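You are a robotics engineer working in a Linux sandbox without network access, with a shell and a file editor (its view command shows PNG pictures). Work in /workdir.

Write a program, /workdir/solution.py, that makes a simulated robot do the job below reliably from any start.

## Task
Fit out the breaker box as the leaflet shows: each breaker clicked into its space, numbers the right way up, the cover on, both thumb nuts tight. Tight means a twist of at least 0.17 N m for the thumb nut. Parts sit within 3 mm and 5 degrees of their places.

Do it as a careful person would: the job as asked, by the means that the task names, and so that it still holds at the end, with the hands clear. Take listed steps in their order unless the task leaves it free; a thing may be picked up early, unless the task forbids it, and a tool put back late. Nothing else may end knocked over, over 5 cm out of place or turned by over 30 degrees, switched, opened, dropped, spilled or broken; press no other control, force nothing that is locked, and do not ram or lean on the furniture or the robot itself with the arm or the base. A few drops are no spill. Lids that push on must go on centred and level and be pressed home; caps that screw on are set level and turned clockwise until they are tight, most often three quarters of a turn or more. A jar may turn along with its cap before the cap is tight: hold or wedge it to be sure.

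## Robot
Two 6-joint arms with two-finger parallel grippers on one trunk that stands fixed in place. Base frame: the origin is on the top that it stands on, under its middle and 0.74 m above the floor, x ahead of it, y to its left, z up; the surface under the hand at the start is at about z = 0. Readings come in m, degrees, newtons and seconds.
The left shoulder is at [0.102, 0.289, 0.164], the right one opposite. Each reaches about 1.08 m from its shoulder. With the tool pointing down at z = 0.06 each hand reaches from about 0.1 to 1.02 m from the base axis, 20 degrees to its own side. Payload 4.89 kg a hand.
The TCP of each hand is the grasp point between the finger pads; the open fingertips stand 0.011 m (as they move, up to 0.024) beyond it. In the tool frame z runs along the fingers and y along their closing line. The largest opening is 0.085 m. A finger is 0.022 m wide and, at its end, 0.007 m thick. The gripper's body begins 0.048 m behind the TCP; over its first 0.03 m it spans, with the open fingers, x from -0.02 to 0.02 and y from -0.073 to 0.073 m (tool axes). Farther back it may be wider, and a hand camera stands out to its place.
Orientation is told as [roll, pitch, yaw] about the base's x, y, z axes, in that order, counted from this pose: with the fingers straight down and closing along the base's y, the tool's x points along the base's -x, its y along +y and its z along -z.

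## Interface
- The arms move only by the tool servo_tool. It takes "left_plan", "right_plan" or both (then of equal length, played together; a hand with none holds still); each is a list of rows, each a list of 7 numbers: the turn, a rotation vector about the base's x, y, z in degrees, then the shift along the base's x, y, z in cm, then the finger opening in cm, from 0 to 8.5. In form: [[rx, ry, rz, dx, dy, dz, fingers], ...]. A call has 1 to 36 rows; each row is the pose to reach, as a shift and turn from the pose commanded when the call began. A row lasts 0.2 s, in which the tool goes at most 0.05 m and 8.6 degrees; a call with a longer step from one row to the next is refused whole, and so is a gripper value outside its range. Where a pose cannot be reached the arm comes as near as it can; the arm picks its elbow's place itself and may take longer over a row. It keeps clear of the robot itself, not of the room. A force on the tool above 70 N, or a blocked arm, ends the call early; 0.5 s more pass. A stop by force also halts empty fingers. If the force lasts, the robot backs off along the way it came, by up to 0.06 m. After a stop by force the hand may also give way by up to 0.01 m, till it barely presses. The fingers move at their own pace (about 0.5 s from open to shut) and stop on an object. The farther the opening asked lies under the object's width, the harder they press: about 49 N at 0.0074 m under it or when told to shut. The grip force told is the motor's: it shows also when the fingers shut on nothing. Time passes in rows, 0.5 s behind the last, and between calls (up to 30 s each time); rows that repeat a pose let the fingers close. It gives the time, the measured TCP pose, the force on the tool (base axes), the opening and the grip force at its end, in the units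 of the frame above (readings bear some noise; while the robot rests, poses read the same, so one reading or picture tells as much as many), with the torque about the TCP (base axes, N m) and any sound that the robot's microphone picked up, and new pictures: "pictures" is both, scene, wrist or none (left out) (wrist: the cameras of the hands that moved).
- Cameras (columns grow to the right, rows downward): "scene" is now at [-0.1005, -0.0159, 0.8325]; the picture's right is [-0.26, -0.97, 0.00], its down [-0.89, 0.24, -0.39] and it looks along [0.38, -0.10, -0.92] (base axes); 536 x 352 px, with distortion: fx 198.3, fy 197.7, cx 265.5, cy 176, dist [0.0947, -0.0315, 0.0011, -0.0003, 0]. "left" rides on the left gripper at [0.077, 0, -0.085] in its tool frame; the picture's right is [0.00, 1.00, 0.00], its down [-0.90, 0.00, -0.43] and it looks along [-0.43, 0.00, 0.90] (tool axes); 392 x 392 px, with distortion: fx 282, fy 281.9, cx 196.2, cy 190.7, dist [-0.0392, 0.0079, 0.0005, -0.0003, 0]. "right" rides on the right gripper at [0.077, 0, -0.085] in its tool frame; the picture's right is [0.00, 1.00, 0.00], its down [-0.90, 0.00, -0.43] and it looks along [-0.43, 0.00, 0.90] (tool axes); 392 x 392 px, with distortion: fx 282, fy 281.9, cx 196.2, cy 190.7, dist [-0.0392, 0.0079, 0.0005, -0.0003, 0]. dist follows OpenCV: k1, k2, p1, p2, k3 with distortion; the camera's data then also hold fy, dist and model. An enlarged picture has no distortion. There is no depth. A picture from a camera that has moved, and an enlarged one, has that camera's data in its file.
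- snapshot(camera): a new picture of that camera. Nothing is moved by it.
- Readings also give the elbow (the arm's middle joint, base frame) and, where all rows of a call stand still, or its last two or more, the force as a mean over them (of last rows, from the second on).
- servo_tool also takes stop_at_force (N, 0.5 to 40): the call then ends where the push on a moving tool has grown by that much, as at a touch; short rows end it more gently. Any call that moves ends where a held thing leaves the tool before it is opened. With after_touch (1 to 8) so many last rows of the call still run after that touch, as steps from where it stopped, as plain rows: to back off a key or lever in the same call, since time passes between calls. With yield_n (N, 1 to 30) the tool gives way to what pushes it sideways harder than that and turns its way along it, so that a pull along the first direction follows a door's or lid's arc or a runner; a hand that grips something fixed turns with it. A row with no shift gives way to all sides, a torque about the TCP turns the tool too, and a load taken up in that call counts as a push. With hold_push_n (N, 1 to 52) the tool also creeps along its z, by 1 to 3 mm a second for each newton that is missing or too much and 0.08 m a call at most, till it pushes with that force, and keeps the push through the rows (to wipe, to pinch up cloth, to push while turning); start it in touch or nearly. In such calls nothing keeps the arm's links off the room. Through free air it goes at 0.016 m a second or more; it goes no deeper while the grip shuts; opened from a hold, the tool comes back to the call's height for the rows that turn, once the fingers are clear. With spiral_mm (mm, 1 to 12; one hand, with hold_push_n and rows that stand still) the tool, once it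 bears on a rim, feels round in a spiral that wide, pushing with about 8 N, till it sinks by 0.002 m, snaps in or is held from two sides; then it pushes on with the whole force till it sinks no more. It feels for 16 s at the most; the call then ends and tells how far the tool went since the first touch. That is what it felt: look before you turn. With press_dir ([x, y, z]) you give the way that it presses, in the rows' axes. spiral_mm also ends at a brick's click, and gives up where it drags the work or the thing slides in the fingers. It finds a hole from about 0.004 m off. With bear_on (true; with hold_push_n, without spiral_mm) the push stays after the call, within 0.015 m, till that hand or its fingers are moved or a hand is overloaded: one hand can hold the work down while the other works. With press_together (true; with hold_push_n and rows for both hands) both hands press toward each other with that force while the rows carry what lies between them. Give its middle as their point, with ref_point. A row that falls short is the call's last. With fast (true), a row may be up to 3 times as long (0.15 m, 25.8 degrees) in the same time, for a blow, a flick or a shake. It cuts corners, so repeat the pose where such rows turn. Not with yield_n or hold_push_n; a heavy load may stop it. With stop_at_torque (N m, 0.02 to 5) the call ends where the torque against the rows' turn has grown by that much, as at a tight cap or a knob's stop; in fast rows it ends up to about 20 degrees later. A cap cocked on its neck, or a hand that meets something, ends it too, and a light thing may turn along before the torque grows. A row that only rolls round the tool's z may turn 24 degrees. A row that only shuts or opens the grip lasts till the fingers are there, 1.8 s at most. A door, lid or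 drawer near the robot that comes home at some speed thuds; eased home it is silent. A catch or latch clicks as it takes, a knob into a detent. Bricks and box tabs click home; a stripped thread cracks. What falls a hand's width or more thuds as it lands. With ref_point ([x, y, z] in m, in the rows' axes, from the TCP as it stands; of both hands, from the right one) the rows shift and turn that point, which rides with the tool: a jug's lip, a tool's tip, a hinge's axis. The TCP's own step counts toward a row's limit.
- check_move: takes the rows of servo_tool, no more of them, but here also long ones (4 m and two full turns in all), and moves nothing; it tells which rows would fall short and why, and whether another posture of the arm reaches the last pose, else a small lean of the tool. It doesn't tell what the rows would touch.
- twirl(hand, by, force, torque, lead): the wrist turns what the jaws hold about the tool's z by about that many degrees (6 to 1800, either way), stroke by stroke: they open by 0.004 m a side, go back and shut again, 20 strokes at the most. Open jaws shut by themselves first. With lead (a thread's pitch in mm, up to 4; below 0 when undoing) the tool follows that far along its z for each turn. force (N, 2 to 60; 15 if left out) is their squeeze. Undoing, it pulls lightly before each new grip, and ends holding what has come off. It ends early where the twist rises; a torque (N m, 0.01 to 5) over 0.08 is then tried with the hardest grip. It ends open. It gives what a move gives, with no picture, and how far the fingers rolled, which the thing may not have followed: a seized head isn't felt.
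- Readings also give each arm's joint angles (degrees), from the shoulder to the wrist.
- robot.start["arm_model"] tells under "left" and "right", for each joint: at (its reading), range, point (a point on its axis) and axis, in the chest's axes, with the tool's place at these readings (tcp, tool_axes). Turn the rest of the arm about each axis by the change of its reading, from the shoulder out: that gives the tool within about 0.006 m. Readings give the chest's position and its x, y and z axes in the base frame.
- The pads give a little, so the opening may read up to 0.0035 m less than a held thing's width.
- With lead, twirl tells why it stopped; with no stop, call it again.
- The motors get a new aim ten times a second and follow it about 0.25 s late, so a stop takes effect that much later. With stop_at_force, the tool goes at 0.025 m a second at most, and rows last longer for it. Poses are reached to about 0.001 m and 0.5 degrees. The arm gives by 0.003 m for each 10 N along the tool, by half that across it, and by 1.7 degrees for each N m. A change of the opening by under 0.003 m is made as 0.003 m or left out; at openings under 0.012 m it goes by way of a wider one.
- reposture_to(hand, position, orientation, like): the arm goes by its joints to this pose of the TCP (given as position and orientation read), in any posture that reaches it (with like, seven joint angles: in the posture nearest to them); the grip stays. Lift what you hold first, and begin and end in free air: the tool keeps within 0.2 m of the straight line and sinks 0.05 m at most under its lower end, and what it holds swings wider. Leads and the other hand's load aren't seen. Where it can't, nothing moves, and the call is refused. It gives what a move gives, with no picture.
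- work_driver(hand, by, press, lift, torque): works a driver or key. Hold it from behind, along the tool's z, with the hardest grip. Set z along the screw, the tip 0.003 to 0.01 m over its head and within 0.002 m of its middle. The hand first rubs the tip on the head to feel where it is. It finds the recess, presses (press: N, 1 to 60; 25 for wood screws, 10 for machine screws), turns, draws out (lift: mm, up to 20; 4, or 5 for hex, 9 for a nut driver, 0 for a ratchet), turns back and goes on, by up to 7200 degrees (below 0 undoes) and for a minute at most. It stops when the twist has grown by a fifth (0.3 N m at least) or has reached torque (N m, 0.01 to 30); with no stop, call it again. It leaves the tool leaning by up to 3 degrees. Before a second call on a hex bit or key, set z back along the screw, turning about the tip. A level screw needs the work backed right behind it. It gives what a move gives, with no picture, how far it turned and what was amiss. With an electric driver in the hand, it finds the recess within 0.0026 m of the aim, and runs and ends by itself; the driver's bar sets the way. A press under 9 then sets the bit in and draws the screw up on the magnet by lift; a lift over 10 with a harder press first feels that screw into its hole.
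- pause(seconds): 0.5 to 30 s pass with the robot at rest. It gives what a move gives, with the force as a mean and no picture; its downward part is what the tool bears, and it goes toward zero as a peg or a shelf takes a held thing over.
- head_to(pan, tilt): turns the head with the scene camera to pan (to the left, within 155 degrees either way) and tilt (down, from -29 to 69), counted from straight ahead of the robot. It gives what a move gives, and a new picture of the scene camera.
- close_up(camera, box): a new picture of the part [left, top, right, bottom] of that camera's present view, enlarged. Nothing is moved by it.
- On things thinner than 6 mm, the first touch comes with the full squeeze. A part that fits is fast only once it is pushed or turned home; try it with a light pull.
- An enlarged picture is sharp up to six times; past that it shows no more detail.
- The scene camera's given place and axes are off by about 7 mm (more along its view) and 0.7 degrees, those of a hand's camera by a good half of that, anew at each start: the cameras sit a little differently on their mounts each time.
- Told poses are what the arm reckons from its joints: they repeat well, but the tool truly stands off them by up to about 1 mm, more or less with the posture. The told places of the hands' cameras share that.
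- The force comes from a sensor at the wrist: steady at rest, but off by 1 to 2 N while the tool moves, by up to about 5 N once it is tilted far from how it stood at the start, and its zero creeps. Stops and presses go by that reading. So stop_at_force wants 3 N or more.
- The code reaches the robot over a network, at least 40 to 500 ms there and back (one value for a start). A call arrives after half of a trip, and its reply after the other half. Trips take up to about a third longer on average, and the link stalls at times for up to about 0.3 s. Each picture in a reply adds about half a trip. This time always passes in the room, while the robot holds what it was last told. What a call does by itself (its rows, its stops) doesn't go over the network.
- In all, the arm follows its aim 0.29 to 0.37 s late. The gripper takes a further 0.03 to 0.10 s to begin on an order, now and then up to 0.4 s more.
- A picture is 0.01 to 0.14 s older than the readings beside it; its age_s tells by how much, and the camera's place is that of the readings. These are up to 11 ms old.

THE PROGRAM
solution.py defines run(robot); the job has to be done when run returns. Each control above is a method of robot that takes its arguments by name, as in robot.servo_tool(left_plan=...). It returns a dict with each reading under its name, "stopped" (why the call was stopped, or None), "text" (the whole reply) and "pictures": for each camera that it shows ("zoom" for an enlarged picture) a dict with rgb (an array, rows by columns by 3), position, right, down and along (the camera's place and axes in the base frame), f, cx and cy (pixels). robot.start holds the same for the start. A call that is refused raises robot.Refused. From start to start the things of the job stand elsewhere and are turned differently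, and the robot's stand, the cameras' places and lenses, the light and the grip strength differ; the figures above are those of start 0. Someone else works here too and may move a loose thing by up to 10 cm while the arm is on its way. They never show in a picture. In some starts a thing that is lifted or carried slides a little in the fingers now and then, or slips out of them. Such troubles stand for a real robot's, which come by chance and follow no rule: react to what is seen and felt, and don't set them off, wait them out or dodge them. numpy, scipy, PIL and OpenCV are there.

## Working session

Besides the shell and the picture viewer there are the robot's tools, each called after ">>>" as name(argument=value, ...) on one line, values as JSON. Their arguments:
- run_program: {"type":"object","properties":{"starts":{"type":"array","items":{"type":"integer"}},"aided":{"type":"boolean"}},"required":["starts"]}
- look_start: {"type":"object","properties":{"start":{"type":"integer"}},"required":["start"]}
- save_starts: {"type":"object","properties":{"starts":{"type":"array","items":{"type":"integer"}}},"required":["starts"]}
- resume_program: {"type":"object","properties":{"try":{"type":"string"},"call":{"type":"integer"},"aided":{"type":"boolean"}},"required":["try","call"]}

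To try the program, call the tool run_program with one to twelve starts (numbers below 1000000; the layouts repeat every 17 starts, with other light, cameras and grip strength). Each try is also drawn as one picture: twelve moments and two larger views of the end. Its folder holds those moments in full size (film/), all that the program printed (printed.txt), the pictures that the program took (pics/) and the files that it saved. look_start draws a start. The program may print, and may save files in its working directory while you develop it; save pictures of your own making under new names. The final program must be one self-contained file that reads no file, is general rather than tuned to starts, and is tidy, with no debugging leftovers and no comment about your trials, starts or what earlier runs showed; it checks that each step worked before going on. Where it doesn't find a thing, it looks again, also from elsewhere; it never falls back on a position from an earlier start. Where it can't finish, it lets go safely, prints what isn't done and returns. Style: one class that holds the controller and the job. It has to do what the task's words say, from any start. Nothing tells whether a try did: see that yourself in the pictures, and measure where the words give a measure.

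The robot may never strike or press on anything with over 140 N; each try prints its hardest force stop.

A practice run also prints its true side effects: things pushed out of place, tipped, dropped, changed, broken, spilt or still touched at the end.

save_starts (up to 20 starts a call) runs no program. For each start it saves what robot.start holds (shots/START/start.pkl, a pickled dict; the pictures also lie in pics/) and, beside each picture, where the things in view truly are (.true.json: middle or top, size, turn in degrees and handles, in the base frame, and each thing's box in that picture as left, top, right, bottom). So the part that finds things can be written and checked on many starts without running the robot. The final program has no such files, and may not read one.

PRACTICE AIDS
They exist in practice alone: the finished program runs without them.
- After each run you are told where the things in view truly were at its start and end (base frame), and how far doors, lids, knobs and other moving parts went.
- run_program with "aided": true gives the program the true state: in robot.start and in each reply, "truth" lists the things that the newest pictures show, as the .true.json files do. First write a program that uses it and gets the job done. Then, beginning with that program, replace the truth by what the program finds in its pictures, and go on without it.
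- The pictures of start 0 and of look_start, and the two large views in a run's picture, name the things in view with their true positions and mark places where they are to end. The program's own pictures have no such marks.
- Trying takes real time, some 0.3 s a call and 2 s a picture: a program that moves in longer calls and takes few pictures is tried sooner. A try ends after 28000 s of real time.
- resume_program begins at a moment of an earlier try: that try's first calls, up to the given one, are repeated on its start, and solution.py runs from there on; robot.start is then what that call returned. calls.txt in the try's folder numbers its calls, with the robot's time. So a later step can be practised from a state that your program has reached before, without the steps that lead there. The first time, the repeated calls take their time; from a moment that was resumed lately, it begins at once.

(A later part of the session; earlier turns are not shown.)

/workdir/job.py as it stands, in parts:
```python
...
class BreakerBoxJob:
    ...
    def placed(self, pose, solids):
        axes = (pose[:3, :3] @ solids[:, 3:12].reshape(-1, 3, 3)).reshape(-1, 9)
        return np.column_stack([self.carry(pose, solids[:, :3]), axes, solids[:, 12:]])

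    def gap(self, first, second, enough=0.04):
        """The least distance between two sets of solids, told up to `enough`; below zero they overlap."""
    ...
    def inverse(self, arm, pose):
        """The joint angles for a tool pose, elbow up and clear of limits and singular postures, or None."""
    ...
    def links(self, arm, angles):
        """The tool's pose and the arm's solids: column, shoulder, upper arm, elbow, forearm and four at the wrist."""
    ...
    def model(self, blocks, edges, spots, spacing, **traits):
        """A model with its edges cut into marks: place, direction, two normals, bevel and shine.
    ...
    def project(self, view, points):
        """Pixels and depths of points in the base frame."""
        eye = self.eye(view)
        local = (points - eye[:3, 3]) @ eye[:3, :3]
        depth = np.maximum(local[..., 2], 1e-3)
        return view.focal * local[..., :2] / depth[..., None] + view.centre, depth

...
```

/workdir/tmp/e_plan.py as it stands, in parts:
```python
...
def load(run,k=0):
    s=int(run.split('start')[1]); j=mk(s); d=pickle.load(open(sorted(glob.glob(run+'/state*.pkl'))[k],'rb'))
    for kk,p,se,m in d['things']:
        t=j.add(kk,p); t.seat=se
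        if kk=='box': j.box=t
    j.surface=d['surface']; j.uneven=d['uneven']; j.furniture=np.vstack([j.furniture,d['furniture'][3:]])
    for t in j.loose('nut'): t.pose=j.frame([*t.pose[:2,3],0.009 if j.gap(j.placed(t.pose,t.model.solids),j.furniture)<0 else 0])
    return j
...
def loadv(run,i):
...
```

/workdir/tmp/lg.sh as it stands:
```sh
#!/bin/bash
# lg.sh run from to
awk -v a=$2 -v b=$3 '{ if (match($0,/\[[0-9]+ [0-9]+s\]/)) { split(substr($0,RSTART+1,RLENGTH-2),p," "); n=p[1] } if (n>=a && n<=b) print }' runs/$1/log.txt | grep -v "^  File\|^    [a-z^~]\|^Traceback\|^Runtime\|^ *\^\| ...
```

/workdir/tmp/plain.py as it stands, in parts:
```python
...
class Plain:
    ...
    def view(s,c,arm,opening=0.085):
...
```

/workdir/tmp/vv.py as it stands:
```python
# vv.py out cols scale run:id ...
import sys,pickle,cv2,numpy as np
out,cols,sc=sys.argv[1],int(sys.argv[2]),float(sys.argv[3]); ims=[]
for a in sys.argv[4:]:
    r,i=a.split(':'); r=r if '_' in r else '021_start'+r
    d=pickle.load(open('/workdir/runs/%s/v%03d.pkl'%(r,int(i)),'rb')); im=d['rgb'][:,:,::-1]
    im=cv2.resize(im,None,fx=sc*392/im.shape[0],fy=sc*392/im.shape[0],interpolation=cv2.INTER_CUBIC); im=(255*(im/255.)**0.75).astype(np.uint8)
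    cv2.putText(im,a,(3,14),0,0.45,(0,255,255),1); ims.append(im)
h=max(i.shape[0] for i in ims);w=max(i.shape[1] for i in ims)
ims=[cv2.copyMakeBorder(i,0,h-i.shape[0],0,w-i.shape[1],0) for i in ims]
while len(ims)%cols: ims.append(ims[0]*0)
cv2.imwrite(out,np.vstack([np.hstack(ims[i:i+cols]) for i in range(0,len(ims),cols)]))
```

```bash
cd /workdir; cat hooks.py | head -120; cat > tmp/n1.py <<'E'
from e_plan import *
run='/workdir/runs/028_start219'
j=loadv(run,14)
v=view(j,run,14)
print([ (t['name'],t.get('middle') or t.get('top')) for t in v.truth][:20] if v.truth else None)
for p in ([0.215,-0.333,0.025],[0.148,-0.187,0.016]):
    u=j.project(v,np.array([p]))[0][0]; print(u)
    x,y=np.round(u).astype(int)
    for dx in range(-10,11,2):
        print(dx,v.rgb[y,x+dx],v.colours[y,x+dx]/[.6,1,.7],v.tints[y,x+dx,-1])
print(j.head.wood)
E
PYTHONPATH=$PYTHONPATH:/workdir/tmp OMP_NUM_THREADS=1 python tmp/n1.py
```

```text
import os, pickle, time, traceback, functools
np.set_printoptions(precision=4, suppress=True, linewidth=200)
LOG=open('log.txt','w')
def log(*a): print(*a,file=LOG,flush=True)
def r1(x,k=1): return np.round(np.array(x,float),k).tolist()
class Dev(BreakerBoxJob):
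    nview=0; truth={}; ncall=0; verbose=False; quiet=0; t0=time.time()
    def now(self): return '[%d %.0fs]'%(self.ncall,self.state['time_s'])
    def call(self,name,**k):
        r=super().call(name,**k); self.ncall+=1
        e=[l for l in r['text'].split('\n') if not l.startswith(("left_","right_","chest","head","time_s","truth")) and "joints allow" not in l and l.strip()]
        arm=[a for a in self.arms if a.name+'_plan' in k or k.get('hand')==a.name]
        odd=r.get('stopped') or (e and name not in('close_up','head_to','snapshot'))
        if name=='check_move': odd='fall short' in r['text']
        if arm and (odd or self.verbose):
            a=arm[0]; p=self.tool(a)[:3,3]; F=self.reading(a,'wrist_force')
            if self.box is not None and self.verbose: p=self.carry(np.linalg.inv(self.box.pose),p); F=F@self.box.pose[:3,:3]
            log('      *',self.now(),name,a.name,'p',r1(p*1000),'F',r1(F),'T',r1(self.reading(a,'torque'),2),'open',r1(self.reading(a,'opening')*1000),[x[:230] for x in e])
        if r.get('truth') and name in('close_up','head_to','snapshot'): self.truth=r['truth']
        return r
    def picture(self,camera,around=None):
        v=super().picture(camera,around); self.nview+=1; v.id=self.nview
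        d=dict(camera=camera.name,mount=camera.mount,holder=v.holder,focal=v.focal,centre=v.centre,rgb=v.rgb,robot=v.robot,truth=self.truth,time=self.state['time_s'],wood=camera.wood,
               things=[(t.kind,t.pose,t.seat) for t in self.things],loads=[(a.name,a.load.thing.kind,a.load.pose) for a in self.arms if a.load])
        pickle.dump(d,open('v%03d.pkl'%v.id,'wb'))
        return v
    def fit(self,*a,**k):
        r=super().fit(*a,**k); self.lastfits.append(r); return r
    lastfits=[]
    def sups(self): s=' '.join('%.2f/%d'%r[1:] for r in self.lastfits[:3])+(' best %.2f of %d'%(max(r[1] for r in self.lastfits),len(self.lastfits)) if len(self.lastfits)>3 else ''); self.lastfits=[]; return s
    def desc(self,t): return '%s@%s tilt %.0f'%(t.kind,r1(self.middle(t)*1000,1),np.degrees(np.arccos(np.clip(t.pose[2,2],-1,1))))
    def detect(self,kinds,views,area,fallen=False):
        t0=time.process_time(); r=super().detect(kinds,views,area,fallen)
        if kinds: log(self.now(),'detect','FALLEN %s %s cpu %.0f'%(kinds,r1(area,3),time.process_time()-t0) if fallen else '',len(kinds),'v',[v.id for v in views],[self.desc(t) for t in r])
        return r
    def calibrate(self,arm):
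        self.lastfits=[]; r=super().calibrate(arm); log(self.now(),'calibrate',arm.name,r,self.sups(),r1(self.box.pose[:3,3]*1000),r1(np.degrees(np.arctan2(self.box.pose[1,0],self.box.pose[0,0])),2)); return r
    def refit(self,t,views,*a):
        self.lastfits=[]; p=t.pose; r=super().refit(t,views,*a); log('   refit',self.desc(t),r,self.sups(),'v',[v.id for v in views],'moved %.1f'%(1000*np.linalg.norm(self.middle(t)-self.carry(p,t.model.middle)))); return r
    def plan(self,things,seats):
        t=time.process_time(); m=super().plan(things,seats)
        if m is None: log(self.now(),'plan NONE',[self.desc(x) for x in things]); return m
        T=m.thing.pose@m.grasp.pose
        log(self.now(),'plan',m.arm.name,self.desc(m.thing),'w%.0f lean %.0f'%(m.grasp.width*1000,np.degrees(np.arccos(min(1,-T[2,2])))),'SEAT' if m.seat is not None else 'to %s lean %.0f up %.0f'%(r1(m.place[:2,3]*1000,0),np.degrees(np.arccos(min(1,-(m.place@m.grasp.pose)[2,2]))),m.place[2,2]),'cpu %.1f'%(time.process_time()-t)); return m
    def pick(self,arm,thing,grasp):
        self.lastfits=[]; super().pick(arm,thing,grasp)
    def set_grip(self,arm,o):
        if o==0: log('   hover',self.sups(),'v',self.nview)
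        super().set_grip(arm,o)
    def check_load(self,arm,view):
        self.lastfits=[]; p=arm.load.pose; ret=super().check_load(arm,view); d=self.difference(p,arm.load.pose); g=self.difference(np.linalg.inv(arm.load.grasp.pose),arm.load.pose)
        log('   load v%d'%view.id,self.sups(),'change',r1(d[0]*1000),r1(d[1]),'vs ideal',r1(g[0]*1000),r1(g[1]),'open',r1(self.reading(arm,'opening')*1000))
        return ret
    def note_load(self,arm,view):
        self.lastfits=[]; p=arm.load.pose; super().note_load(arm,view); d=self.difference(p,arm.load.pose)
        log('   grip v%d'%view.id,self.sups(),'marks',len(arm.load.looks.marks),'change',r1(d[0]*1000),r1(d[1]),'open',r1(self.reading(arm,'opening')*1000))
    DROPS=0; dropping=False; ndrop=0
    def travel(self,arm,goal):
        if not hasattr(self,'rng'): self.rng=np.random.default_rng(int(1e4*abs(self.robot.start['left_position'][0]))+self.ncall)
        self.dropping=bool(arm.load) and self.rng.uniform()<self.dropchance(arm) and goal is not None and abs(goal-self.angles(arm)).max()>0.2
        try: super().travel(arm,goal)
        finally: self.dropping=False
    def dropchance(self,arm): return self.DROPS
    def droprow(self,n): return int(n*self.rng.uniform()**0.6)
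    def plan_rows(self,arm,poses):
        r=super().plan_rows(arm,poses)
        if self.dropping and len(poses)<=34:
            rows=r[arm.name+'_plan']; k=min(self.droprow(len(rows)),len(rows)-1); log('   INDUCED DROP row',k,'of',len(rows)); del rows[k+2:]; self.dropping=False
            for row in rows[k:]: row[6]=min(8.5,arm.load.grasp.width*100+2)
        return r
    def check_box(self,views):
        self.lastfits=[]; p=self.box.pose
        try: return super().check_box(views)
        finally: d=self.difference(p,self.box.pose); log('   box v%d'%views[0].id,self.sups(),'change',r1(d[0]@p[:3,:3]*1000),r1(d[1][2],2))
    def loud(f):
        def g(self,*a):
            self.verbose=True
            try: return getattr(BreakerBoxJob,f)(self,*a)
            finally: self.verbose=False
        return g
    plug_breaker=loud('plug_breaker'); lay_cover=loud('lay_cover'); screw_nut=loud('screw_nut')
    def confirm(self,arm,t,seat):
        try: return super().confirm(arm,t,seat)
        finally:
            if t.kind not in self.BREAKERS: log('   confirm',t.kind,t.seat is not None,'seat',r1((self.box.pose@seat@self.frame(t.model.middle))[:3,3]*1000))
    def mishap(self,t):
        log(self.now(),'MISHAP',t,self.sups(),'v',self.nview,'lost',None if self.lost is None else r1(self.lost*1000,0)); print(self.now(),t)
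    def recover(self):
        import sys
        if sys.exc_info()[0]: log(traceback.format_exc())
        super().recover()
    def install(self,kind,seats):
        log(self.now(),'=== install',kind,r1(seats[0][:3,3]*1000),'real %.0f'%(time.time()-self.t0))
        pickle.dump(dict(things=[(t.kind,t.pose,t.seat,t.moved) for t in self.things],mounts=[c.mount for c in (*self.arms,self.head)],wood=[c.wood for c in (*self.arms,self.head)],
            head=self.head.pose,surface=self.surface,uneven=self.uneven,furniture=self.furniture,nview=self.nview),open('state%04d.pkl'%self.ncall,'wb'))
        return super().install(kind,seats)
    def restore(self,f):
        d=pickle.load(open(f,'rb'))
        for k,p,s,m in d['things']:
            t=self.add(k,p); t.seat=s; t.moved=m
            if k=='box': self.box=t
        for c,m,w in zip((*self.arms,self.head),d['mounts'],d['wood']): c.mount=m; c.wood=w
        self.head.pose=d['head']; self.surface=d['surface']; self.uneven=d['uneven']; self.furniture=d['furniture']
def resumed(robot,run,state):
    S=pickle.load(open('/workdir/runs/%s/start.pkl'%run,'rb')) if os.path.exists('/workdir/runs/%s/start.pkl'%run) else pickle.load(open('/workdir/shots/%s/start.pkl'%run.split('start')[1],'rb'))
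    for k in ('arm_model','pictures'): robot.start[k]=S[k]
    j=Dev(robot); j.restore('/workdir/runs/%s/state%04d.pkl'%(run,state)); j.ncall=state
    for a in j.arms: a.grip=float(j.reading(a,'opening'))
    return j
def run(robot):
    pickle.dump({k:robot.start[k] for k in ('arm_model','pictures')},open('start.pkl','wb'))
    j=Dev(robot)
    try: j.work()
    except Exception: log(traceback.format_exc()); raise
    log(j.now(),'END real %.0f'%(time.time()-j.t0))
[('breaker box', None), ('slotted steel cover', None), ('ground-fault breaker', None), ('single breaker', None), ('double breaker', None), ('ground-fault breaker', None), ('single breaker', None), ('single breaker', None), ('ground-fault breaker', None), ('thumb nut', None), ('thumb nut', None)]
[264.568 149.477]
-10 [184 145 103] [-0.179  0.107  0.075] -0.5644008
-8 [193 159  86] [-0.044  0.183  0.291] 1.0
-6 [253 231 135] [0.248 0.079 0.356] -0.2571148
-4 [253 232 134] [0.245 0.099 0.382] -0.010435004
-2 [255 242 147] [0.232 0.064 0.379] -0.44699135
0 [255 246 152] [0.233 0.038 0.374] -0.7718963
2 [255 241 143] [0.28  0.039 0.378] -0.7645828
4 [255 242 148] [0.283 0.017 0.35 ] -1.0
6 [233 202 131] [0.108 0.057 0.235] -0.53986734
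8 [173 135  92] [-0.155  0.089  0.076] -0.5551263
10 [186 147 106] [-0.088  0.035  0.02 ] -1.0
[176.403 193.405]
-10 [170 135  98] [-0.163  0.029  0.024] -1.0
-8 [136  97  50] [-0.414  0.324  0.172] 0.647165
-6 [192 143  69] [-0.25   0.465  0.335] 1.0
-4 [187 139  58] [-0.258  0.558  0.437] 1.0
-2 [179 135  66] [-0.348  0.503  0.372] 1.0
0 [34  7  0] [-1.642  1.253  0.471] 1.0
2 [83 48  0] [-0.959  0.892  0.52 ] 1.0
4 [198 148  69] [-0.208  0.495  0.373] 1.0
6 [196 144  63] [-0.215  0.522  0.383] 1.0
8 [185 140  78] [-0.168  0.274  0.189] 0.8672194
10 [177 140 100] [-0.141  0.06   0.033] -1.0
[np.float32(5.143606), np.float32(0.500932), np.float32(0.060548067)]
```

```bash
cd /workdir; tmp/lg.sh 028_start219 408 420 420; sed -n 410,422p runs/028_start219/calls.txt | cut -c1-300; sed -n 120,454p src/10_core.py
```

```text
[408 1234s] plan NONE ['nut@[345.3, 61.3, 65.4] tilt 14']
[408 1234s] MISHAP no hand can take hold of the nut  v 128 lost [345.0, 61.0, 65.0]
      * [416 1285s] servo_tool left p [441.2, 14.8, 210.6] F [0.0, -0.7, 1.2] T [0.05, -0.15, -0.02] open 85.2 ['the left wrist leant on something, up to 62 N', 'stops so far: 1', 'stopped in row 6 (left hand): the arm was blocked; the commanded pose is now the measured one']
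[416 1285s] MISHAP the left arm was stopped on its way  v 131 lost [345.0, 61.0, 65.0]
      * [417 1286s] servo_tool left p [441.0, 14.6, 210.6] F [0.1, -1.0, 1.2] T [0.09, -0.13, -0.05] open 85.2 ['the left wrist leant on something, up to 9 N', 'stops so far: 1']
      * [418 1289s] servo_tool left p [430.4, 27.2, 209.5] F [0.6, -1.2, 1.2] T [0.11, -0.07, -0.07] open 85.2 ['the left wrist leant on something, up to 90 N', 'hardest press of base, trunk or arm so far: 81 N', 'stops so far: 2', 'stopped in row 2 (left hand): the arm was blocked (hand on something outside); the commanded pose is now the measured one']
[418 1289s] MISHAP the left arm was stopped on its way  v 131 lost [345.0, 61.0, 65.0]
      * [419 1290s] servo_tool left p [430.5, 27.2, 209.6] F [0.5, -1.0, 1.5] T [0.07, -0.12, -0.03] open 85.2 ['hardest press of base, trunk or arm so far: 81 N', 'stops so far: 2']
      * [420 1298s] servo_tool left p [-153.1, 667.0, 266.7] F [0.6, -0.1, 0.2] T [0.0, 0.08, 0.02] open 85.2 ['hardest press of base, trunk or arm so far: 81 N', 'stops so far: 2']
410 1271.8 s servo_tool
411 1272.0 s close_up
412 1278.6 s servo_tool
413 1278.8 s close_up
414 1281.7 s servo_tool
415 1282.0 s close_up
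416 1284.9 s servo_tool
417 1286.2 s servo_tool
418 1288.7 s servo_tool
419 1290.0 s servo_tool
420 1297.9 s servo_tool
421 1298.2 s close_up
422 1304.7 s servo_tool
            return enough
        axes = np.swapaxes(first[i, 3:12].reshape(-1, 3, 3), 1, 2) @ turns[j]
        centre, own, other = local[j, i][:, None], first[i, None, 12:15], second[j, None, 12:15]
        back = np.swapaxes(axes, 1, 2)
        point = centre
        for _ in range(4):
            point = centre + np.clip((np.clip(point, -other, other) - centre) @ back, -own, own) @ axes
        crossed = self.cross(axes[:, :, None], np.eye(3)).reshape(-1, 9, 3)
        ways = self.unit(np.concatenate([np.broadcast_to(np.eye(3), axes.shape), axes, crossed,
                                         point - np.clip(point, -other, other)], axis=1))
        spread = (abs(ways @ back) * own).sum(2) + (abs(ways) * other).sum(2)
        spans = np.where(abs(ways).max(2) > 0.5, abs((ways * centre).sum(2)) - spread, -1.0)
        return min(enough, (spans.max(1) - first[i, 15] - second[j, 15]).min())

    # ------------------------------------------------------------------ the arms

    def make_arm(self, name):
        model = self.state["arm_model"][name]
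        chest = np.array(self.state["chest position"])
        points, axes = np.array(model["point"]) + chest, np.array(model["axis"])
        arm = Record(name=name, base=points[0], side=np.sign(axes[0, 2]), grip=self.WIDE, load=None,
                     mount=self.CAMERA_MOUNT.copy(), wood=None, failed=[])
        arm.upper = np.linalg.norm(np.cross(points[3] - points[1], axes[1]))
        arm.fore = np.linalg.norm(np.cross(points[4] - points[3], axes[1]))
        arm.offsets = [(points[i] - points[0]) @ axes[1] for i in (1, 3, 5)]
        arm.wrist = abs((points[6] - points[5]) @ axes[5])
        arm.hand = (np.array(model["tcp"]) + chest - points[5]) @ np.array(model["tool_axes"])[2]
        arm.limits = np.radians(np.array(model["range"])[[0, 1, 3, 4, 5, 6]] + [3, -3])
        arm.limits[2, 0], arm.limits[4] = np.radians(20), np.radians([22, 158])
        arm.aim = self.tool(arm)
        return arm

    def reading(self, arm, name):
        return np.array(self.state[f"{arm.name}_{name}"])

    def tool(self, arm):
        pose = self.frame(self.reading(arm, "position"))
        pose[:3, :3] = Rotation.from_euler("xyz", self.reading(arm, "orientation"), degrees=True).as_matrix()
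        return pose @ self.TOOL_DOWN

    def angles(self, arm):
        return np.radians(self.reading(arm, "joint angles")[[0, 1, 3, 4, 5, 6]])

    def other(self, arm):
        return self.arms[arm is self.arms[0]]

    def forward(self, arm, angles):
        """The tool's pose, and the arm's skeleton: its sideways axis, the elbow and the two wrist points."""
        heading = arm.side * angles[0]
        out = np.array([np.cos(heading), np.sin(heading), 0])
        across, up = np.array([-out[1], out[0], 0]), np.array([0, 0, 1.0])
        leans = (angles[1], angles[1] + angles[2], angles[1] + angles[2] - angles[3] + np.pi / 2)
        upper, fore, wrist = (np.cos(lean) * up + np.sin(lean) * out for lean in leans)
        elbow = arm.base + arm.upper * upper
        knuckle = elbow + arm.fore * fore
        centre = knuckle + arm.offsets[2] * across + arm.wrist * wrist
        z = np.sin(angles[4]) * self.cross(across, wrist) + arm.side * np.cos(angles[4]) * across
        x = -np.cos(angles[5]) * wrist - np.sin(arm.side * angles[5]) * self.cross(z, wrist)
        pose = np.eye(4)
        pose[:3] = np.column_stack([x, self.cross(z, x), z, centre + arm.hand * z])
        return pose, (across, elbow, knuckle, centre)

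    def inverse(self, arm, pose):
        """The joint angles for a tool pose, elbow up and clear of limits and singular postures, or None."""
        z = pose[:3, 2]
        centre = pose[:3, 3] - arm.hand * z - arm.base
        radius = np.hypot(centre[0], centre[1])
        if radius < np.hypot(arm.offsets[2], 0.09):
            return None
        heading = np.arctan2(centre[1], centre[0]) - np.arcsin(arm.offsets[2] / radius)
        out = np.array([np.cos(heading), np.sin(heading), 0])
        across = np.array([-out[1], out[0], 0])
        wrist = self.unit(self.cross(z, across))
        knuckle = centre - arm.wrist * wrist
        reach, height = knuckle @ out, knuckle[2]
        cosine = (reach ** 2 + height ** 2 - arm.upper ** 2 - arm.fore ** 2) / (2 * arm.upper * arm.fore)
        if abs(cosine) > 1:
            return None
        elbow = np.arccos(cosine)
        shoulder = np.arctan2(reach, height) - np.arctan2(arm.fore * np.sin(elbow), arm.upper + arm.fore * cosine)
        lean = np.arctan2(-wrist[2], wrist @ out) + np.pi / 2
        angles = np.array([arm.side * ((heading + np.pi) % (2 * np.pi) - np.pi), shoulder, elbow,
                           shoulder + elbow + np.pi / 2 - lean,
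                           np.arctan2(z @ self.cross(across, wrist), arm.side * z @ across),
                           arm.side * np.arctan2(-pose[:3, 0] @ self.cross(z, wrist), -pose[:3, 0] @ wrist)])
        return angles if ((angles > arm.limits[:, 0]) & (angles < arm.limits[:, 1])).all() else None

    def links(self, arm, angles):
        """The tool's pose and the arm's solids: column, shoulder, upper arm, elbow, forearm and four at the wrist."""
        pose, (across, elbow, knuckle, centre) = self.forward(arm, angles)
        inward, z = across * arm.side, pose[:3, 2]
        upper, middle, outer = (offset * across for offset in arm.offsets)
        return pose, np.array([
            self.capsule(arm.base * [1, 1, 0], arm.base + [0, 0, 0.02], 0.065),
            self.capsule(arm.base + 0.04 * inward, arm.base + 0.16 * inward, 0.06),
            self.capsule(arm.base + upper, elbow + upper, 0.052),
            self.capsule(elbow + 0.03 * inward, elbow + 0.15 * inward, 0.06),
            self.capsule(elbow + middle, knuckle + middle, 0.04),
            self.capsule(knuckle - 0.015 * inward, knuckle + outer, 0.042),
            self.capsule(knuckle + outer, centre, 0.042),
            self.capsule(centre - 0.02 * z, centre + 0.1 * z, 0.042),
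            self.capsule(centre + 0.1 * z, centre + 0.14 * z, 0.043)])

    @staticmethod
    def fingertip(opening):
        """How far the fingertips stand beyond the TCP at this opening."""
        return 0.011 + np.sqrt(0.05715 ** 2 - (opening / 2 - 0.005) ** 2) - 0.04313

    def gripper(self, opening):
        """The fingers, their linkage and the camera as solids in the tool's frame."""
        half, tip = opening * 500, self.fingertip(opening) * 1000
        finger = [(-11, 11, half, half + 7.5, tip - 38, tip), (-11, 11, half, half + 14, tip - 40, tip - 20),
                  (-19, 19, half, half + 22, tip - 55, tip - 37), (-14, 14, half, half + 31, tip - 62, tip - 44),
                  (-19, 19, 0, max(half + 31, 52), -70, -46)]
        mirrored = [(a, b, -c, -d, e, f) for a, b, c, d, e, f in finger]
        solids = self.blocks(finger + mirrored + [(-20, 20, -73, 73, -100, -60), (30, 105, -25, 25, -125, -70)])
        solids[-2:, 15] = 0.006
        return solids

    def obstacles(self, *without):
        """The solids of the table, the furniture and all known things but those named or held."""
        left_out = [*without, *(arm.load.thing for arm in self.arms if arm.load)]
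        return np.vstack([self.table, self.furniture] + [
            self.placed(thing.pose, thing.model.solids) for thing in self.things
            if not any(thing is other for other in left_out)])

    def body(self, arm, angles=None):
        pose, links = self.links(arm, self.angles(arm) if angles is None else angles)
        return np.vstack([links, self.placed(pose, self.gripper(self.WIDE))])

    def parked_body(self, arm):
        return self.body(arm, self.parking(arm))

    def room(self, arm, angles, opening, obstacles, held=None, neighbour=None):
        """Three gaps of a posture: of hand and load from the obstacles, of the arm, and of the load from the robot.

        The arm's gap is what is left beyond the margins that the robot's own guard keeps round its links.
        """
        pose, links = self.links(arm, angles)
        hand, guard = self.placed(pose, self.gripper(opening)), np.vstack([links[1:], self.placed(pose, self.guard)])
        neighbour = self.body(self.other(arm)) if neighbour is None else neighbour
        own = min(self.gap(first, second, margin + 0.02) - margin for first, second, margin in (
            (links[1:], obstacles, 0.006), (links[4:5], obstacles, 0.026), (guard, self.mast, 0.004),
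            (guard, neighbour, 0.015), (guard[4:], links[:3], 0.025),
            (np.vstack([links[8:], hand]), links[3:5], 0.006)))
        if held is None:
            return self.gap(hand, obstacles), own, 0.04
        load, robot = self.placed(pose, held), np.vstack([links[:5], neighbour])
        housings = robot[[1, 2, 3, 6, 7, 8]] + np.eye(16)[15] * 0.022
        from_robot = self.gap(load, np.vstack([robot, housings, self.mast]))
        return self.gap(np.vstack([hand, load]), obstacles), own, from_robot

    def parking(self, arm):
        """The posture in which an arm waits behind the work, out of the other's way."""
        return np.radians([-155, -27, 122, 95, 90, 0])

    # ------------------------------------------------------------------ moving

    def call(self, name, **arguments):
        reply = getattr(self.robot, name)(**arguments)
        if "left_position" in reply:
            self.state = reply
        self.heard += "".join(line for line in reply["text"].splitlines() if "heard" in line)
        return reply

    def plan_rows(self, arm, poses):
        """As many of the tool poses as fit into one call, as that call's argument."""
        steps = itertools.takewhile(lambda step: np.linalg.norm(step[1]) < 168,
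                                    (self.difference(arm.aim, pose) for pose in poses[:self.ROWS_PER_CALL]))
        return {f"{arm.name}_plan": [np.r_[turn, shift * 100, arm.grip * 100].tolist() for shift, turn in steps]}

    def play(self, arm, poses, **options):
        """Takes the tool through some poses. Tells whether a force or a touch has stopped it early."""
        while poses:
            rows = self.plan_rows(arm, poses)
            reply, count = self.call("servo_tool", **rows, **options), len(rows[f"{arm.name}_plan"])
            arm.aim, poses = poses[count - 1], poses[count:]
            distance, angle = self.apart(arm.aim, self.tool(arm))
            short = "out of reach" in reply["text"] and (distance > 0.003 or angle > 2)
            if reply["stopped"] or short:
                arm.aim = self.tool(arm)
            if arm.load:
                self.check_grip(arm, "left the tool" in (reply["stopped"] or ""))
            if reply["stopped"]:
                return True
            if short:
                raise RuntimeError(f"the {arm.name} arm fell short of its aim")
        return False

    def reaches(self, arm, *stops):
        """Whether the robot itself holds that the tool can go along straight lines to these poses."""
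        poses = [pose for ends in zip((arm.aim, *stops), stops) for pose in self.line(*ends, 0.02)]
        return "fall short" not in self.call("check_move", **self.plan_rows(arm, poses))["text"]

    def line(self, start, goal, step):
        shift, turn = self.difference(start, goal)
        count = int(max(np.linalg.norm(shift) / step, np.linalg.norm(turn) / self.ROW_TURN)) + 1
        rotation = self.shifted(start, -start[:3, 3])
        return [self.frame(start[:3, 3] + shift * part, turn * part) @ rotation
                for part in np.arange(1, count + 1) / count]

    def slide(self, arm, goal, step=0.03, **options):
        """Moves the tool along a straight line."""
        return self.play(arm, self.line(arm.aim, goal, step) + [goal], **options)

    def set_grip(self, arm, opening):
        arm.grip = min(self.WIDE, max(0.0, opening))
        self.play(arm, [arm.aim] * 2)

    def sweep(self, arm, start, goal):
        """Postures along a straight joint move, each no more than a row from the one before."""
        count = int(np.degrees(abs(goal - start).max()) / self.ROW_TURN) + 1
        while True:
            postures = np.linspace(start, goal, count + 1)
            poses = [self.forward(arm, angles)[0] for angles in postures]
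            excess = (np.array([self.apart(*pair) for pair in zip(poses, poses[1:])])
                      / (self.ROW_STEP, self.ROW_TURN)).max()
            if excess <= 1:
                return list(zip(postures[1:], poses[1:]))
            count = int(count * excess) + 1

    def inland(self, point):
        """How far a point lies within the known part of the table."""
        return ((np.repeat(point[:2], 2) - self.surface) * [1, -1, 1, -1]).min()

    def route(self, arm, goal, over_table=False):
        """Postures to pass on a free way to the goal posture, or None."""
        obstacles, neighbour = self.obstacles(), self.body(self.other(arm))
        held = self.placed(arm.load.pose, arm.load.thing.model.solids) if arm.load else None
        opening = float(self.reading(arm, "opening")) if arm.load else arm.grip
        start = self.angles(arm)

        def gaps(angles):
            inland = self.inland(self.forward(arm, angles)[0][:3, 3]) + 0.03 if over_table else 1
            return np.array([*self.room(arm, angles, opening, obstacles, held, neighbour), inland])

        def free(first, second):
            needed = np.minimum(self.TRAVEL_GAPS, np.minimum(gaps(first), gaps(second)) - 0.002)
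            postures = np.linspace(first, second, int(np.degrees(abs(second - first).max()) / 3) + 3)[1:-1]
            return all((gaps(angles) >= needed).all() for angles in self.random.permutation(postures))

        def moved(angles, shift):
            return self.inverse(arm, self.shifted(self.forward(arm, angles)[0], shift))

        def roomy(angles):
            return angles is not None and (gaps(angles) >= least).all()

        def length(way):
            places = np.array([self.forward(arm, angles)[0][:3, 3] for angles in way])
            steps = np.linalg.norm(np.diff(places, axis=0), axis=1) + 0.15 * abs(np.diff(way, axis=0)).max(1)
            return steps.sum() + (3 * places[:, 2].max() if arm.load else 0)

        def ways():
            for up, down in itertools.product((0, 0.025, 0.05, 0.09), repeat=2):
                yield [moved(start, (0, 0, up))] * (up > 0) + [moved(goal, (0, 0, down))] * (down > 0)

        def detours(width):
            for _ in range(1200 if arm.load else 300):
                first, last = (moved(end, (0, 0, self.random.choice((0, 0.03, 0.06)) * width)) for end in (start, goal))
                share = np.clip(self.random.uniform(0.2, 0.8) + self.random.normal(0, 0.05 * width, 6), 0, 1)
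                if first is not None and last is not None:
                    middle = first + share * (last - first)
                    middle[5] = first[5] + self.random.uniform() * (last[5] - first[5])
                    if width > 1 and self.random.uniform() < 0.5:
                        middle[1:5] = self.parking(arm)[1:5]
                    yield [first, moved(middle, self.random.normal(0, (0.09, 0.09, 0.015 * width))), last]

        least = np.clip(np.minimum(gaps(start), gaps(goal)) - 0.002, (0.001, 0.001, 0.001, -1), self.TRAVEL_GAPS)
        for choices in (itertools.chain(ways(), detours(1)), detours(3)):
            whole = [[start, *stops, goal] for stops in choices if all(angles is not None for angles in stops)]
            for way in sorted(whole, key=length):
                way = way[:1] + [second for first, second in zip(way, way[1:]) if abs(second - first).max() > 1e-4]
                if all(map(roomy, way[1:-1])) and all(map(free, way, way[1:])):
                    return way
        return self.explore(arm, start, goal, roomy, free)

    def explore(self, arm, start, goal, roomy, free):
        """Grows free ways from both ends toward random postures till two can be joined, then cuts the corners."""
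        trees = [[start]], [[goal]]
        for turn in range(1000):
            aim = self.random.normal(start + self.random.uniform(0, 1, 6) * (goal - start), 0.45)
            branch = min(trees[turn % 2], key=lambda way: np.linalg.norm(way[-1] - aim))
            stride = self.random.uniform(0.1, 0.5) * self.unit(aim - branch[-1])
            pose = self.forward(arm, branch[-1] + stride)[0]
            step = self.inverse(arm, pose) if pose[2, 2] < -0.2 and pose[2, 3] < 0.4 else None
            if not roomy(step) or not free(branch[-1], step):
                continue
            trees[turn % 2].append(branch + [step])
            other = min(trees[1 - turn % 2], key=lambda way: np.linalg.norm(way[-1] - step))
            if free(step, other[-1]):
                stops = other + [step] + branch[::-1] if turn % 2 else branch + [step] + other[::-1]
                way = [stops.pop(0)]
                while stops:
                    skip = next((k for k in range(len(stops) - 1, 0, -1) if free(way[-1], stops[k])), 0)
                    way, stops = way + [stops[skip]], stops[skip + 1:]
                return way
        return None

    def travel(self, arm, goal):
        """Takes the arm through free air to a posture, a load over the table if it can. The other arm parks first."""
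        if goal is None:
            raise RuntimeError(f"the {arm.name} arm doesn't reach there")
        if not np.allclose(goal, self.parking(arm)):
            self.park(self.other(arm))
        way = (arm.load and self.route(arm, goal, over_table=True)) or self.route(arm, goal)
        if way is None:
            raise RuntimeError(f"the {arm.name} arm has no free way")
        poses = []
        for first, second in zip(way, way[1:]):
            poses += [pose for _, pose in self.sweep(arm, first, second)]
            poses.append(poses[-1])
        arm.aim = self.tool(arm) if self.apart(arm.aim, self.tool(arm))[0] > 0.003 else arm.aim
        if poses and self.play(arm, self.line(arm.aim, poses[0], self.ROW_STEP) + poses[1:]):
            raise RuntimeError(f"the {arm.name} arm was stopped on its way")

    def parked(self, arm):
        return abs(self.angles(arm) - self.parking(arm)).max() < 0.1

    def park(self, arm):
        if not self.parked(arm):
            self.travel(arm, self.parking(arm))

    def draw_in(self, arm):
        """Pulls a hand back toward its own base, over things that have not been seen yet.

        A hand beyond the rail on the right, which passes between its camera and its wrist, first slides off the end.
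        """
        x, y, _ = arm.aim[:3, 3]
        if x > 0.575 and y < -0.05:
            for stop in ((x, y, 0.312), (x, -0.03, 0.312), (0.45, -0.03, 0.312)):
                if self.slide(arm, self.shifted(arm.aim, stop - arm.aim[:3, 3]), step=0.02, stop_at_force=10):
                    raise RuntimeError(f"the {arm.name} hand met something beside the rail")
        out = (arm.aim[:3, 3] - arm.base) * [1, 1, 0]
        back = self.unit(out) * max(0.0, np.linalg.norm(out) - 0.33)
        self.slide(arm, self.shifted(arm.aim, -back + [0, 0, max(0.0, 0.29 - arm.aim[2, 3])]), step=0.04)
```

>>> save_starts(starts=[500,501,502,503,504,505,506,507,508,509,510,511,512,513,514,515,516,517,518,519])

```text
shots/500: start.pkl, pics/000_scene.true.json, pics/000_right.true.json, pics/000_left.true.json
shots/501: start.pkl, pics/000_scene.true.json, pics/000_right.true.json, pics/000_left.true.json
shots/502: start.pkl, pics/000_scene.true.json, pics/000_right.true.json, pics/000_left.true.json
shots/503: start.pkl, pics/000_scene.true.json, pics/000_right.true.json, pics/000_left.true.json
shots/504: start.pkl, pics/000_scene.true.json, pics/000_right.true.json, pics/000_left.true.json
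shots/505: start.pkl, pics/000_scene.true.json, pics/000_right.true.json, pics/000_left.true.json
shots/506: start.pkl, pics/000_scene.true.json, pics/000_right.true.json, pics/000_left.true.json
shots/507: start.pkl, pics/000_scene.true.json, pics/000_right.true.json, pics/000_left.true.json
shots/508: start.pkl, pics/000_scene.true.json, pics/000_right.true.json, pics/000_left.true.json
shots/509: start.pkl, pics/000_scene.true.json, pics/000_right.true.json, pics/000_left.true.json
shots/510: start.pkl, pics/000_scene.true.json, pics/000_right.true.json, pics/000_left.true.json
shots/511: start.pkl, pics/000_scene.true.json, pics/000_right.true.json, pics/000_left.true.json
shots/512: start.pkl, pics/000_scene.true.json, pics/000_right.true.json, pics/000_left.true.json
shots/513: start.pkl, pics/000_scene.true.json, pics/000_right.true.json, pics/000_left.true.json
shots/514: start.pkl, pics/000_scene.true.json, pics/000_right.true.json, pics/000_left.true.json
shots/515: start.pkl, pics/000_scene.true.json, pics/000_right.true.json, pics/000_left.true.json
shots/516: start.pkl, pics/000_scene.true.json, pics/000_right.true.json, pics/000_left.true.json
shots/517: start.pkl, pics/000_scene.true.json, pics/000_right.true.json, pics/000_left.true.json
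shots/518: start.pkl, pics/000_scene.true.json, pics/000_right.true.json, pics/000_left.true.json
shots/519: start.pkl, pics/000_scene.true.json, pics/000_right.true.json, pics/000_left.true.json
```

```bash
cd /workdir; ls runs/028_start219/film runs/028_start219/pics | head -30; ls runs/028_start219/pics | grep -E "^41[0-9]"; grep -n "hardest press\|leant" runs/0{21,22,23,28}_*/log.txt runs/023_*/printed.txt 2>/dev/null| grep -o "^runs/[0-9_a-z]*\|\[[0-9]* [0-9]*s\].*leant[^']*" | paste - - | grep leant | cut -c1-250 | head -40; python tmp/vv.py tmp/a.png 3 1.3 028_start219:129 028_start219:130 028_start219:131
```

```text
runs/028_start219/film:
00_0s.png
01_70s.png
02_121s.png
03_205s.png
04_317s.png
05_500s.png
06_692s.png
07_1013s.png
08_1264s.png
09_1612s.png
10_1919s.png
11_2354s.png

runs/028_start219/pics:
000_left.json
000_left.png
000_right.json
000_right.png
000_scene.json
000_scene.png
003_scene.json
003_scene.png
008_zoom.json
008_zoom.png
009_zoom.json
009_zoom.png
012_zoom.json
012_zoom.png
014_zoom.json
410_zoom.json
410_zoom.png
414_zoom.json
414_zoom.png
417_zoom.json
417_zoom.png
419_zoom.json
419_zoom.png
runs/022_start37	[69 217s] servo_tool right p [490.0, 340.5, 75.8] F [-2.9, -1.0, -0.1] T [0.03, 0.0, 0.05] open 44.0 ['the right forearm leant on something, up to 63 N
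runs/022_start37	[70 219s] servo_tool right p [490.1, 340.7, 75.4] F [-3.0, -1.0, 2.2] T [0.04, -0.02, 0.05] open 52.5 ['the right forearm leant on something, up to 63 N
runs/022_start37	[71 221s] servo_tool right p [437.3, 338.8, 93.8] F [-3.1, -0.8, 2.0] T [0.04, -0.03, 0.0] open 52.5 ['the right forearm leant on something, up to 58 N
[416 1285s] servo_tool left p [441.2, 14.8, 210.6] F [0.0, -0.7, 1.2] T [0.05, -0.15, -0.02] open 85.2 ['the left wrist leant on something, up to 62 N	runs/028_start219
[417 1286s] servo_tool left p [441.0, 14.6, 210.6] F [0.1, -1.0, 1.2] T [0.09, -0.13, -0.05] open 85.2 ['the left wrist leant on something, up to 9 N	runs/028_start219
[418 1289s] servo_tool left p [430.4, 27.2, 209.5] F [0.6, -1.2, 1.2] T [0.11, -0.07, -0.07] open 85.2 ['the left wrist leant on something, up to 90 N	runs/028_start219
[426 1311s] servo_tool left p [442.0, 13.8, 211.2] F [-0.4, -0.7, 1.4] T [0.04, -0.2, -0.05] open 85.2 ['the left wrist leant on something, up to 8 N	runs/028_start219
[428 1343s] servo_tool left p [398.8, 63.4, 146.3] F [-0.3, -1.2, 1.4] T [0.12, -0.19, -0.07] open 85.2 ['the left wrist leant on something, up to 6 N	runs/028_start219
```

View /workdir/runs/028_start219/film.png

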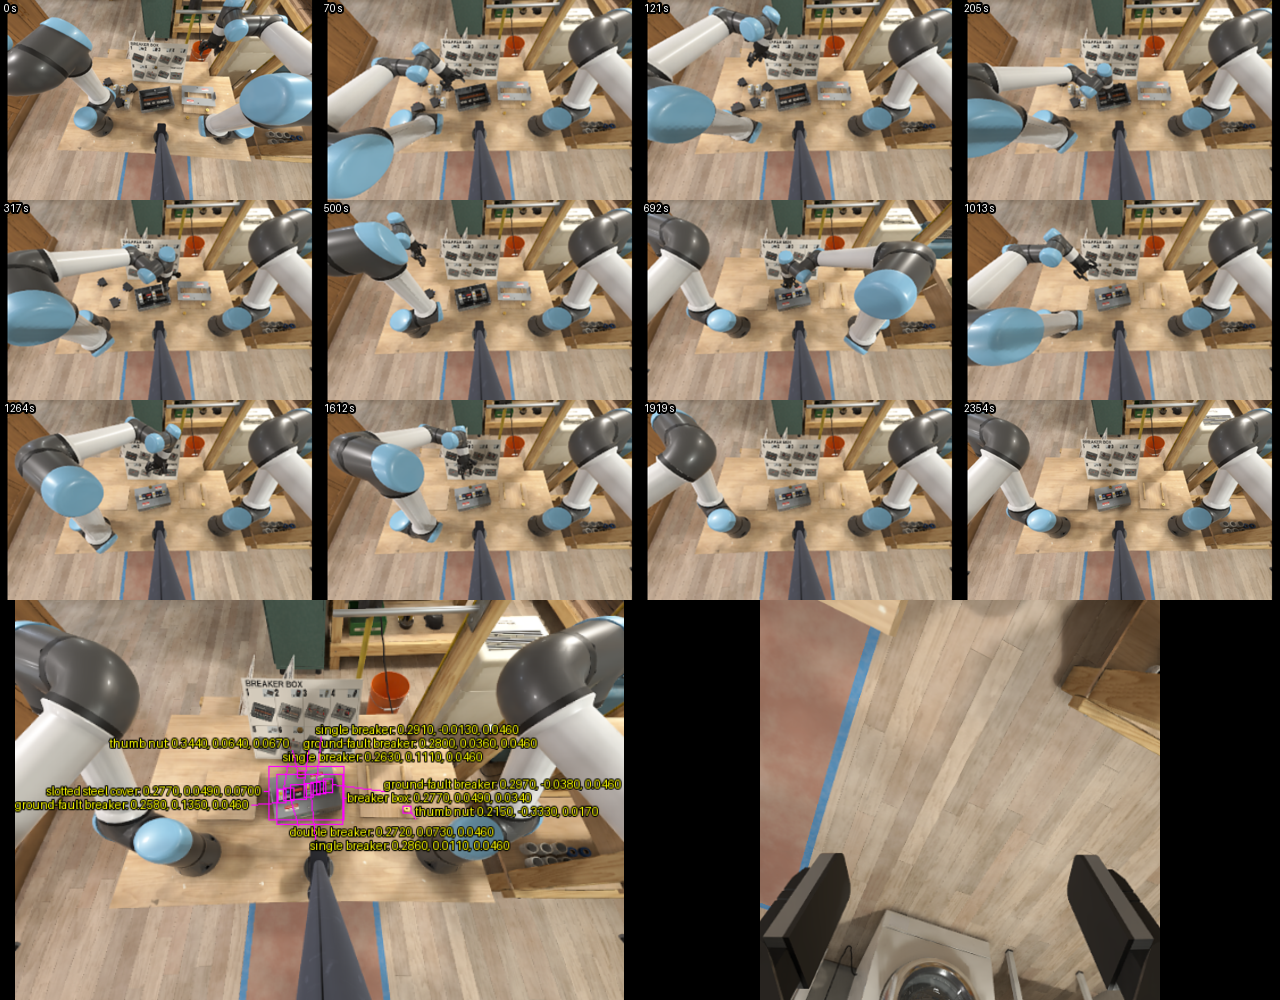

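```bash
cd /workdir; cat > tmp/n2.py <<'E'
from e_plan import *
run='/workdir/runs/028_start219'
j=loadv(run,135)
for i in (130,131,133,134,135,136):
    d=pickle.load(open(run+'/v%03d.pkl'%i,'rb')); a=j.arms[0]
    q=j.inverse(a,d['holder']); L=j.links(a,q)[1]
    print(i,d['camera'],d['holder'][:3,3],np.degrees(q))
    for k in (4,5,6,7,8):
        ax=L[k,3:12].reshape(3,3)[:,2]*L[k,14]
        print('   ',k,L[k,:3]-ax,L[k,:3]+ax,'rail %.3f'%j.gap(L[k:k+1],j.furniture[:1],0.3),'leaf %.3f'%j.gap(L[k:k+1],j.placed(j.things[0].pose,j.things[0].model.solids),0.3))
print(j.things[0].kind)
E
PYTHONPATH=$PYTHONPATH:/workdir/tmp OMP_NUM_THREADS=1 python tmp/n2.py; ls tmp/*.py | head -100; grep -rn "rail" tmp/*.py notes* 2>/dev/null | head
```

```text
130 left [0.351 0.171 0.209] [ -1.512 -17.878 127.578  95.59   59.568  14.41 ]
    4 [-0.07   0.41   0.568] [0.299 0.419 0.436] rail 0.300 leaf 0.300
    5 [0.298 0.441 0.436] [0.302 0.292 0.436] rail 0.300 leaf 0.300
    6 [0.302 0.292 0.436] [0.399 0.295 0.412] rail 0.300 leaf 0.210
    7 [0.403 0.305 0.428] [0.379 0.244 0.328] rail 0.300 leaf 0.184
    8 [0.379 0.244 0.328] [0.372 0.223 0.295] rail 0.300 leaf 0.174
131 left [0.315 0.051 0.234] [ 36.657  -6.096 111.96  104.105  87.685  56.716]
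    4 [0.02  0.441 0.586] [0.322 0.216 0.479] rail 0.300 leaf 0.300
    5 [0.335 0.234 0.479] [0.246 0.114 0.479] rail 0.300 leaf 0.300
    6 [0.246 0.114 0.479] [0.327 0.055 0.476] rail 0.204 leaf 0.300
    7 [0.328 0.055 0.496] [0.322 0.053 0.376] rail 0.204 leaf 0.256
    8 [0.322 0.053 0.376] [0.32  0.053 0.336] rail 0.207 leaf 0.238
133 left [0.352 0.171 0.21 ] [ -1.453 -17.712 127.407  95.417  59.509  14.463]
    4 [-0.069  0.41   0.569] [0.3   0.419 0.437] rail 0.300 leaf 0.300
    5 [0.299 0.441 0.437] [0.303 0.292 0.437] rail 0.300 leaf 0.300
    6 [0.303 0.292 0.437] [0.4   0.295 0.412] rail 0.300 leaf 0.210
    7 [0.404 0.305 0.429] [0.38  0.243 0.328] rail 0.300 leaf 0.184
    8 [0.38  0.243 0.328] [0.372 0.223 0.295] rail 0.300 leaf 0.173
134 left [0.315 0.051 0.235] [ 36.503  -6.292 112.157 104.43   87.471  56.476]
    4 [0.018 0.442 0.586] [0.322 0.218 0.479] rail 0.300 leaf 0.300
    5 [0.335 0.236 0.479] [0.246 0.116 0.479] rail 0.300 leaf 0.300
    6 [0.246 0.116 0.479] [0.326 0.056 0.477] rail 0.205 leaf 0.300
    7 [0.327 0.057 0.497] [0.322 0.054 0.377] rail 0.205 leaf 0.257
    8 [0.322 0.054 0.377] [0.32  0.053 0.337] rail 0.207 leaf 0.238
135 left [0.442 0.014 0.211] [28.094 25.833 75.994 69.952 79.39  65.001]
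    4 [0.22  0.327 0.546] [0.559 0.146 0.466] rail 0.226 leaf 0.163
    5 [0.569 0.165 0.466] [0.499 0.034 0.466] rail 0.112 leaf 0.159
    6 [0.499 0.034 0.466] [ 0.574 -0.006  0.413] rail 0.072 leaf 0.106
    7 [ 0.585 -0.008  0.43 ] [0.519 0.002 0.33 ] rail 0.070 leaf 0.061
    8 [0.519 0.002 0.33 ] [0.498 0.005 0.296] rail 0.098 leaf 0.060
136 left [0.399 0.063 0.146] [25.824 20.001 94.331 82.193 80.602 62.976]
    4 [0.188 0.35  0.563] [0.509 0.195 0.402] rail 0.275 leaf 0.123
    5 [0.519 0.215 0.402] [0.454 0.081 0.402] rail 0.164 leaf 0.116
    6 [0.454 0.081 0.402] [0.53  0.044 0.348] rail 0.130 leaf 0.066
    7 [0.541 0.042 0.365] [0.476 0.052 0.265] rail 0.124 leaf 0.062
    8 [0.476 0.052 0.265] [0.454 0.055 0.232] rail 0.177 leaf 0.067
leaflet
tmp/ba.py
tmp/chk23.py
tmp/e1.py
tmp/e10.py
tmp/e11.py
tmp/e12.py
tmp/e13.py
tmp/e14.py
tmp/e15.py
tmp/e2.py
tmp/e3.py
tmp/e4.py
tmp/e5.py
tmp/e6.py
tmp/e7.py
tmp/e8.py
tmp/e9.py
tmp/e_bar.py
tmp/e_box.py
tmp/e_brk.py
tmp/e_close.py
tmp/e_head.py
tmp/e_leaf.py
tmp/e_nut.py
tmp/e_plan.py
tmp/e_rim.py
tmp/e_route.py
tmp/e_self.py
tmp/e_self2.py
tmp/e_why.py
tmp/ed1.py
tmp/ed2.py
tmp/ed3.py
tmp/ed30.py
tmp/ed31.py
tmp/ed32.py
tmp/ed33.py
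tmp/ed34.py
tmp/ed35.py
tmp/ed4.py
tmp/ed5.py
tmp/ed6.py
tmp/job_old.py
tmp/lay.py
tmp/lst.py
tmp/mbox.py
tmp/mbox2.py
tmp/mbrk.py
tmp/mcov.py
tmp/meas.py
tmp/mkcal.py
tmp/mv.py
tmp/n1.py
tmp/n2.py
tmp/plain.py
tmp/pp.py
tmp/solution_023.py
tmp/sub.py
tmp/t1.py
tmp/t_brk.py
tmp/t_cover.py
tmp/t_data.py
tmp/t_drop.py
tmp/t_end.py
tmp/t_lim.py
tmp/t_none.py
tmp/t_nut.py
tmp/t_park.py
tmp/t_self.py
tmp/vv.py
tmp/ba.py:38:T('rail',('box0_0',1091,468),('box1_0',1066,1063),('box2_0',1146,1501))
tmp/ba.py:39:T('rail',('box0_0',1070,117),('box1_0',1104,752),('box2_0',822,1318))
tmp/job_old.py:445:        A hand beyond the rail on the right, which passes between its camera and its wrist, first slides off the end.
tmp/job_old.py:451:                    raise RuntimeError(f"the {arm.name} hand met something beside the rail")
tmp/n2.py:10:        print('   ',k,L[k,:3]-ax,L[k,:3]+ax,'rail %.3f'%j.gap(L[k:k+1],j.furniture[:1],0.3),'leaf %.3f'%j.gap(L[k:k+1],j.placed(j.things[0].pose,j.things[0].model.solids),0.3))
tmp/solution_023.py:445:        A hand beyond the rail on the right, which passes between its camera and its wrist, first slides off the end.
tmp/solution_023.py:451:                    raise RuntimeError(f"the {arm.name} hand met something beside the rail")
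```

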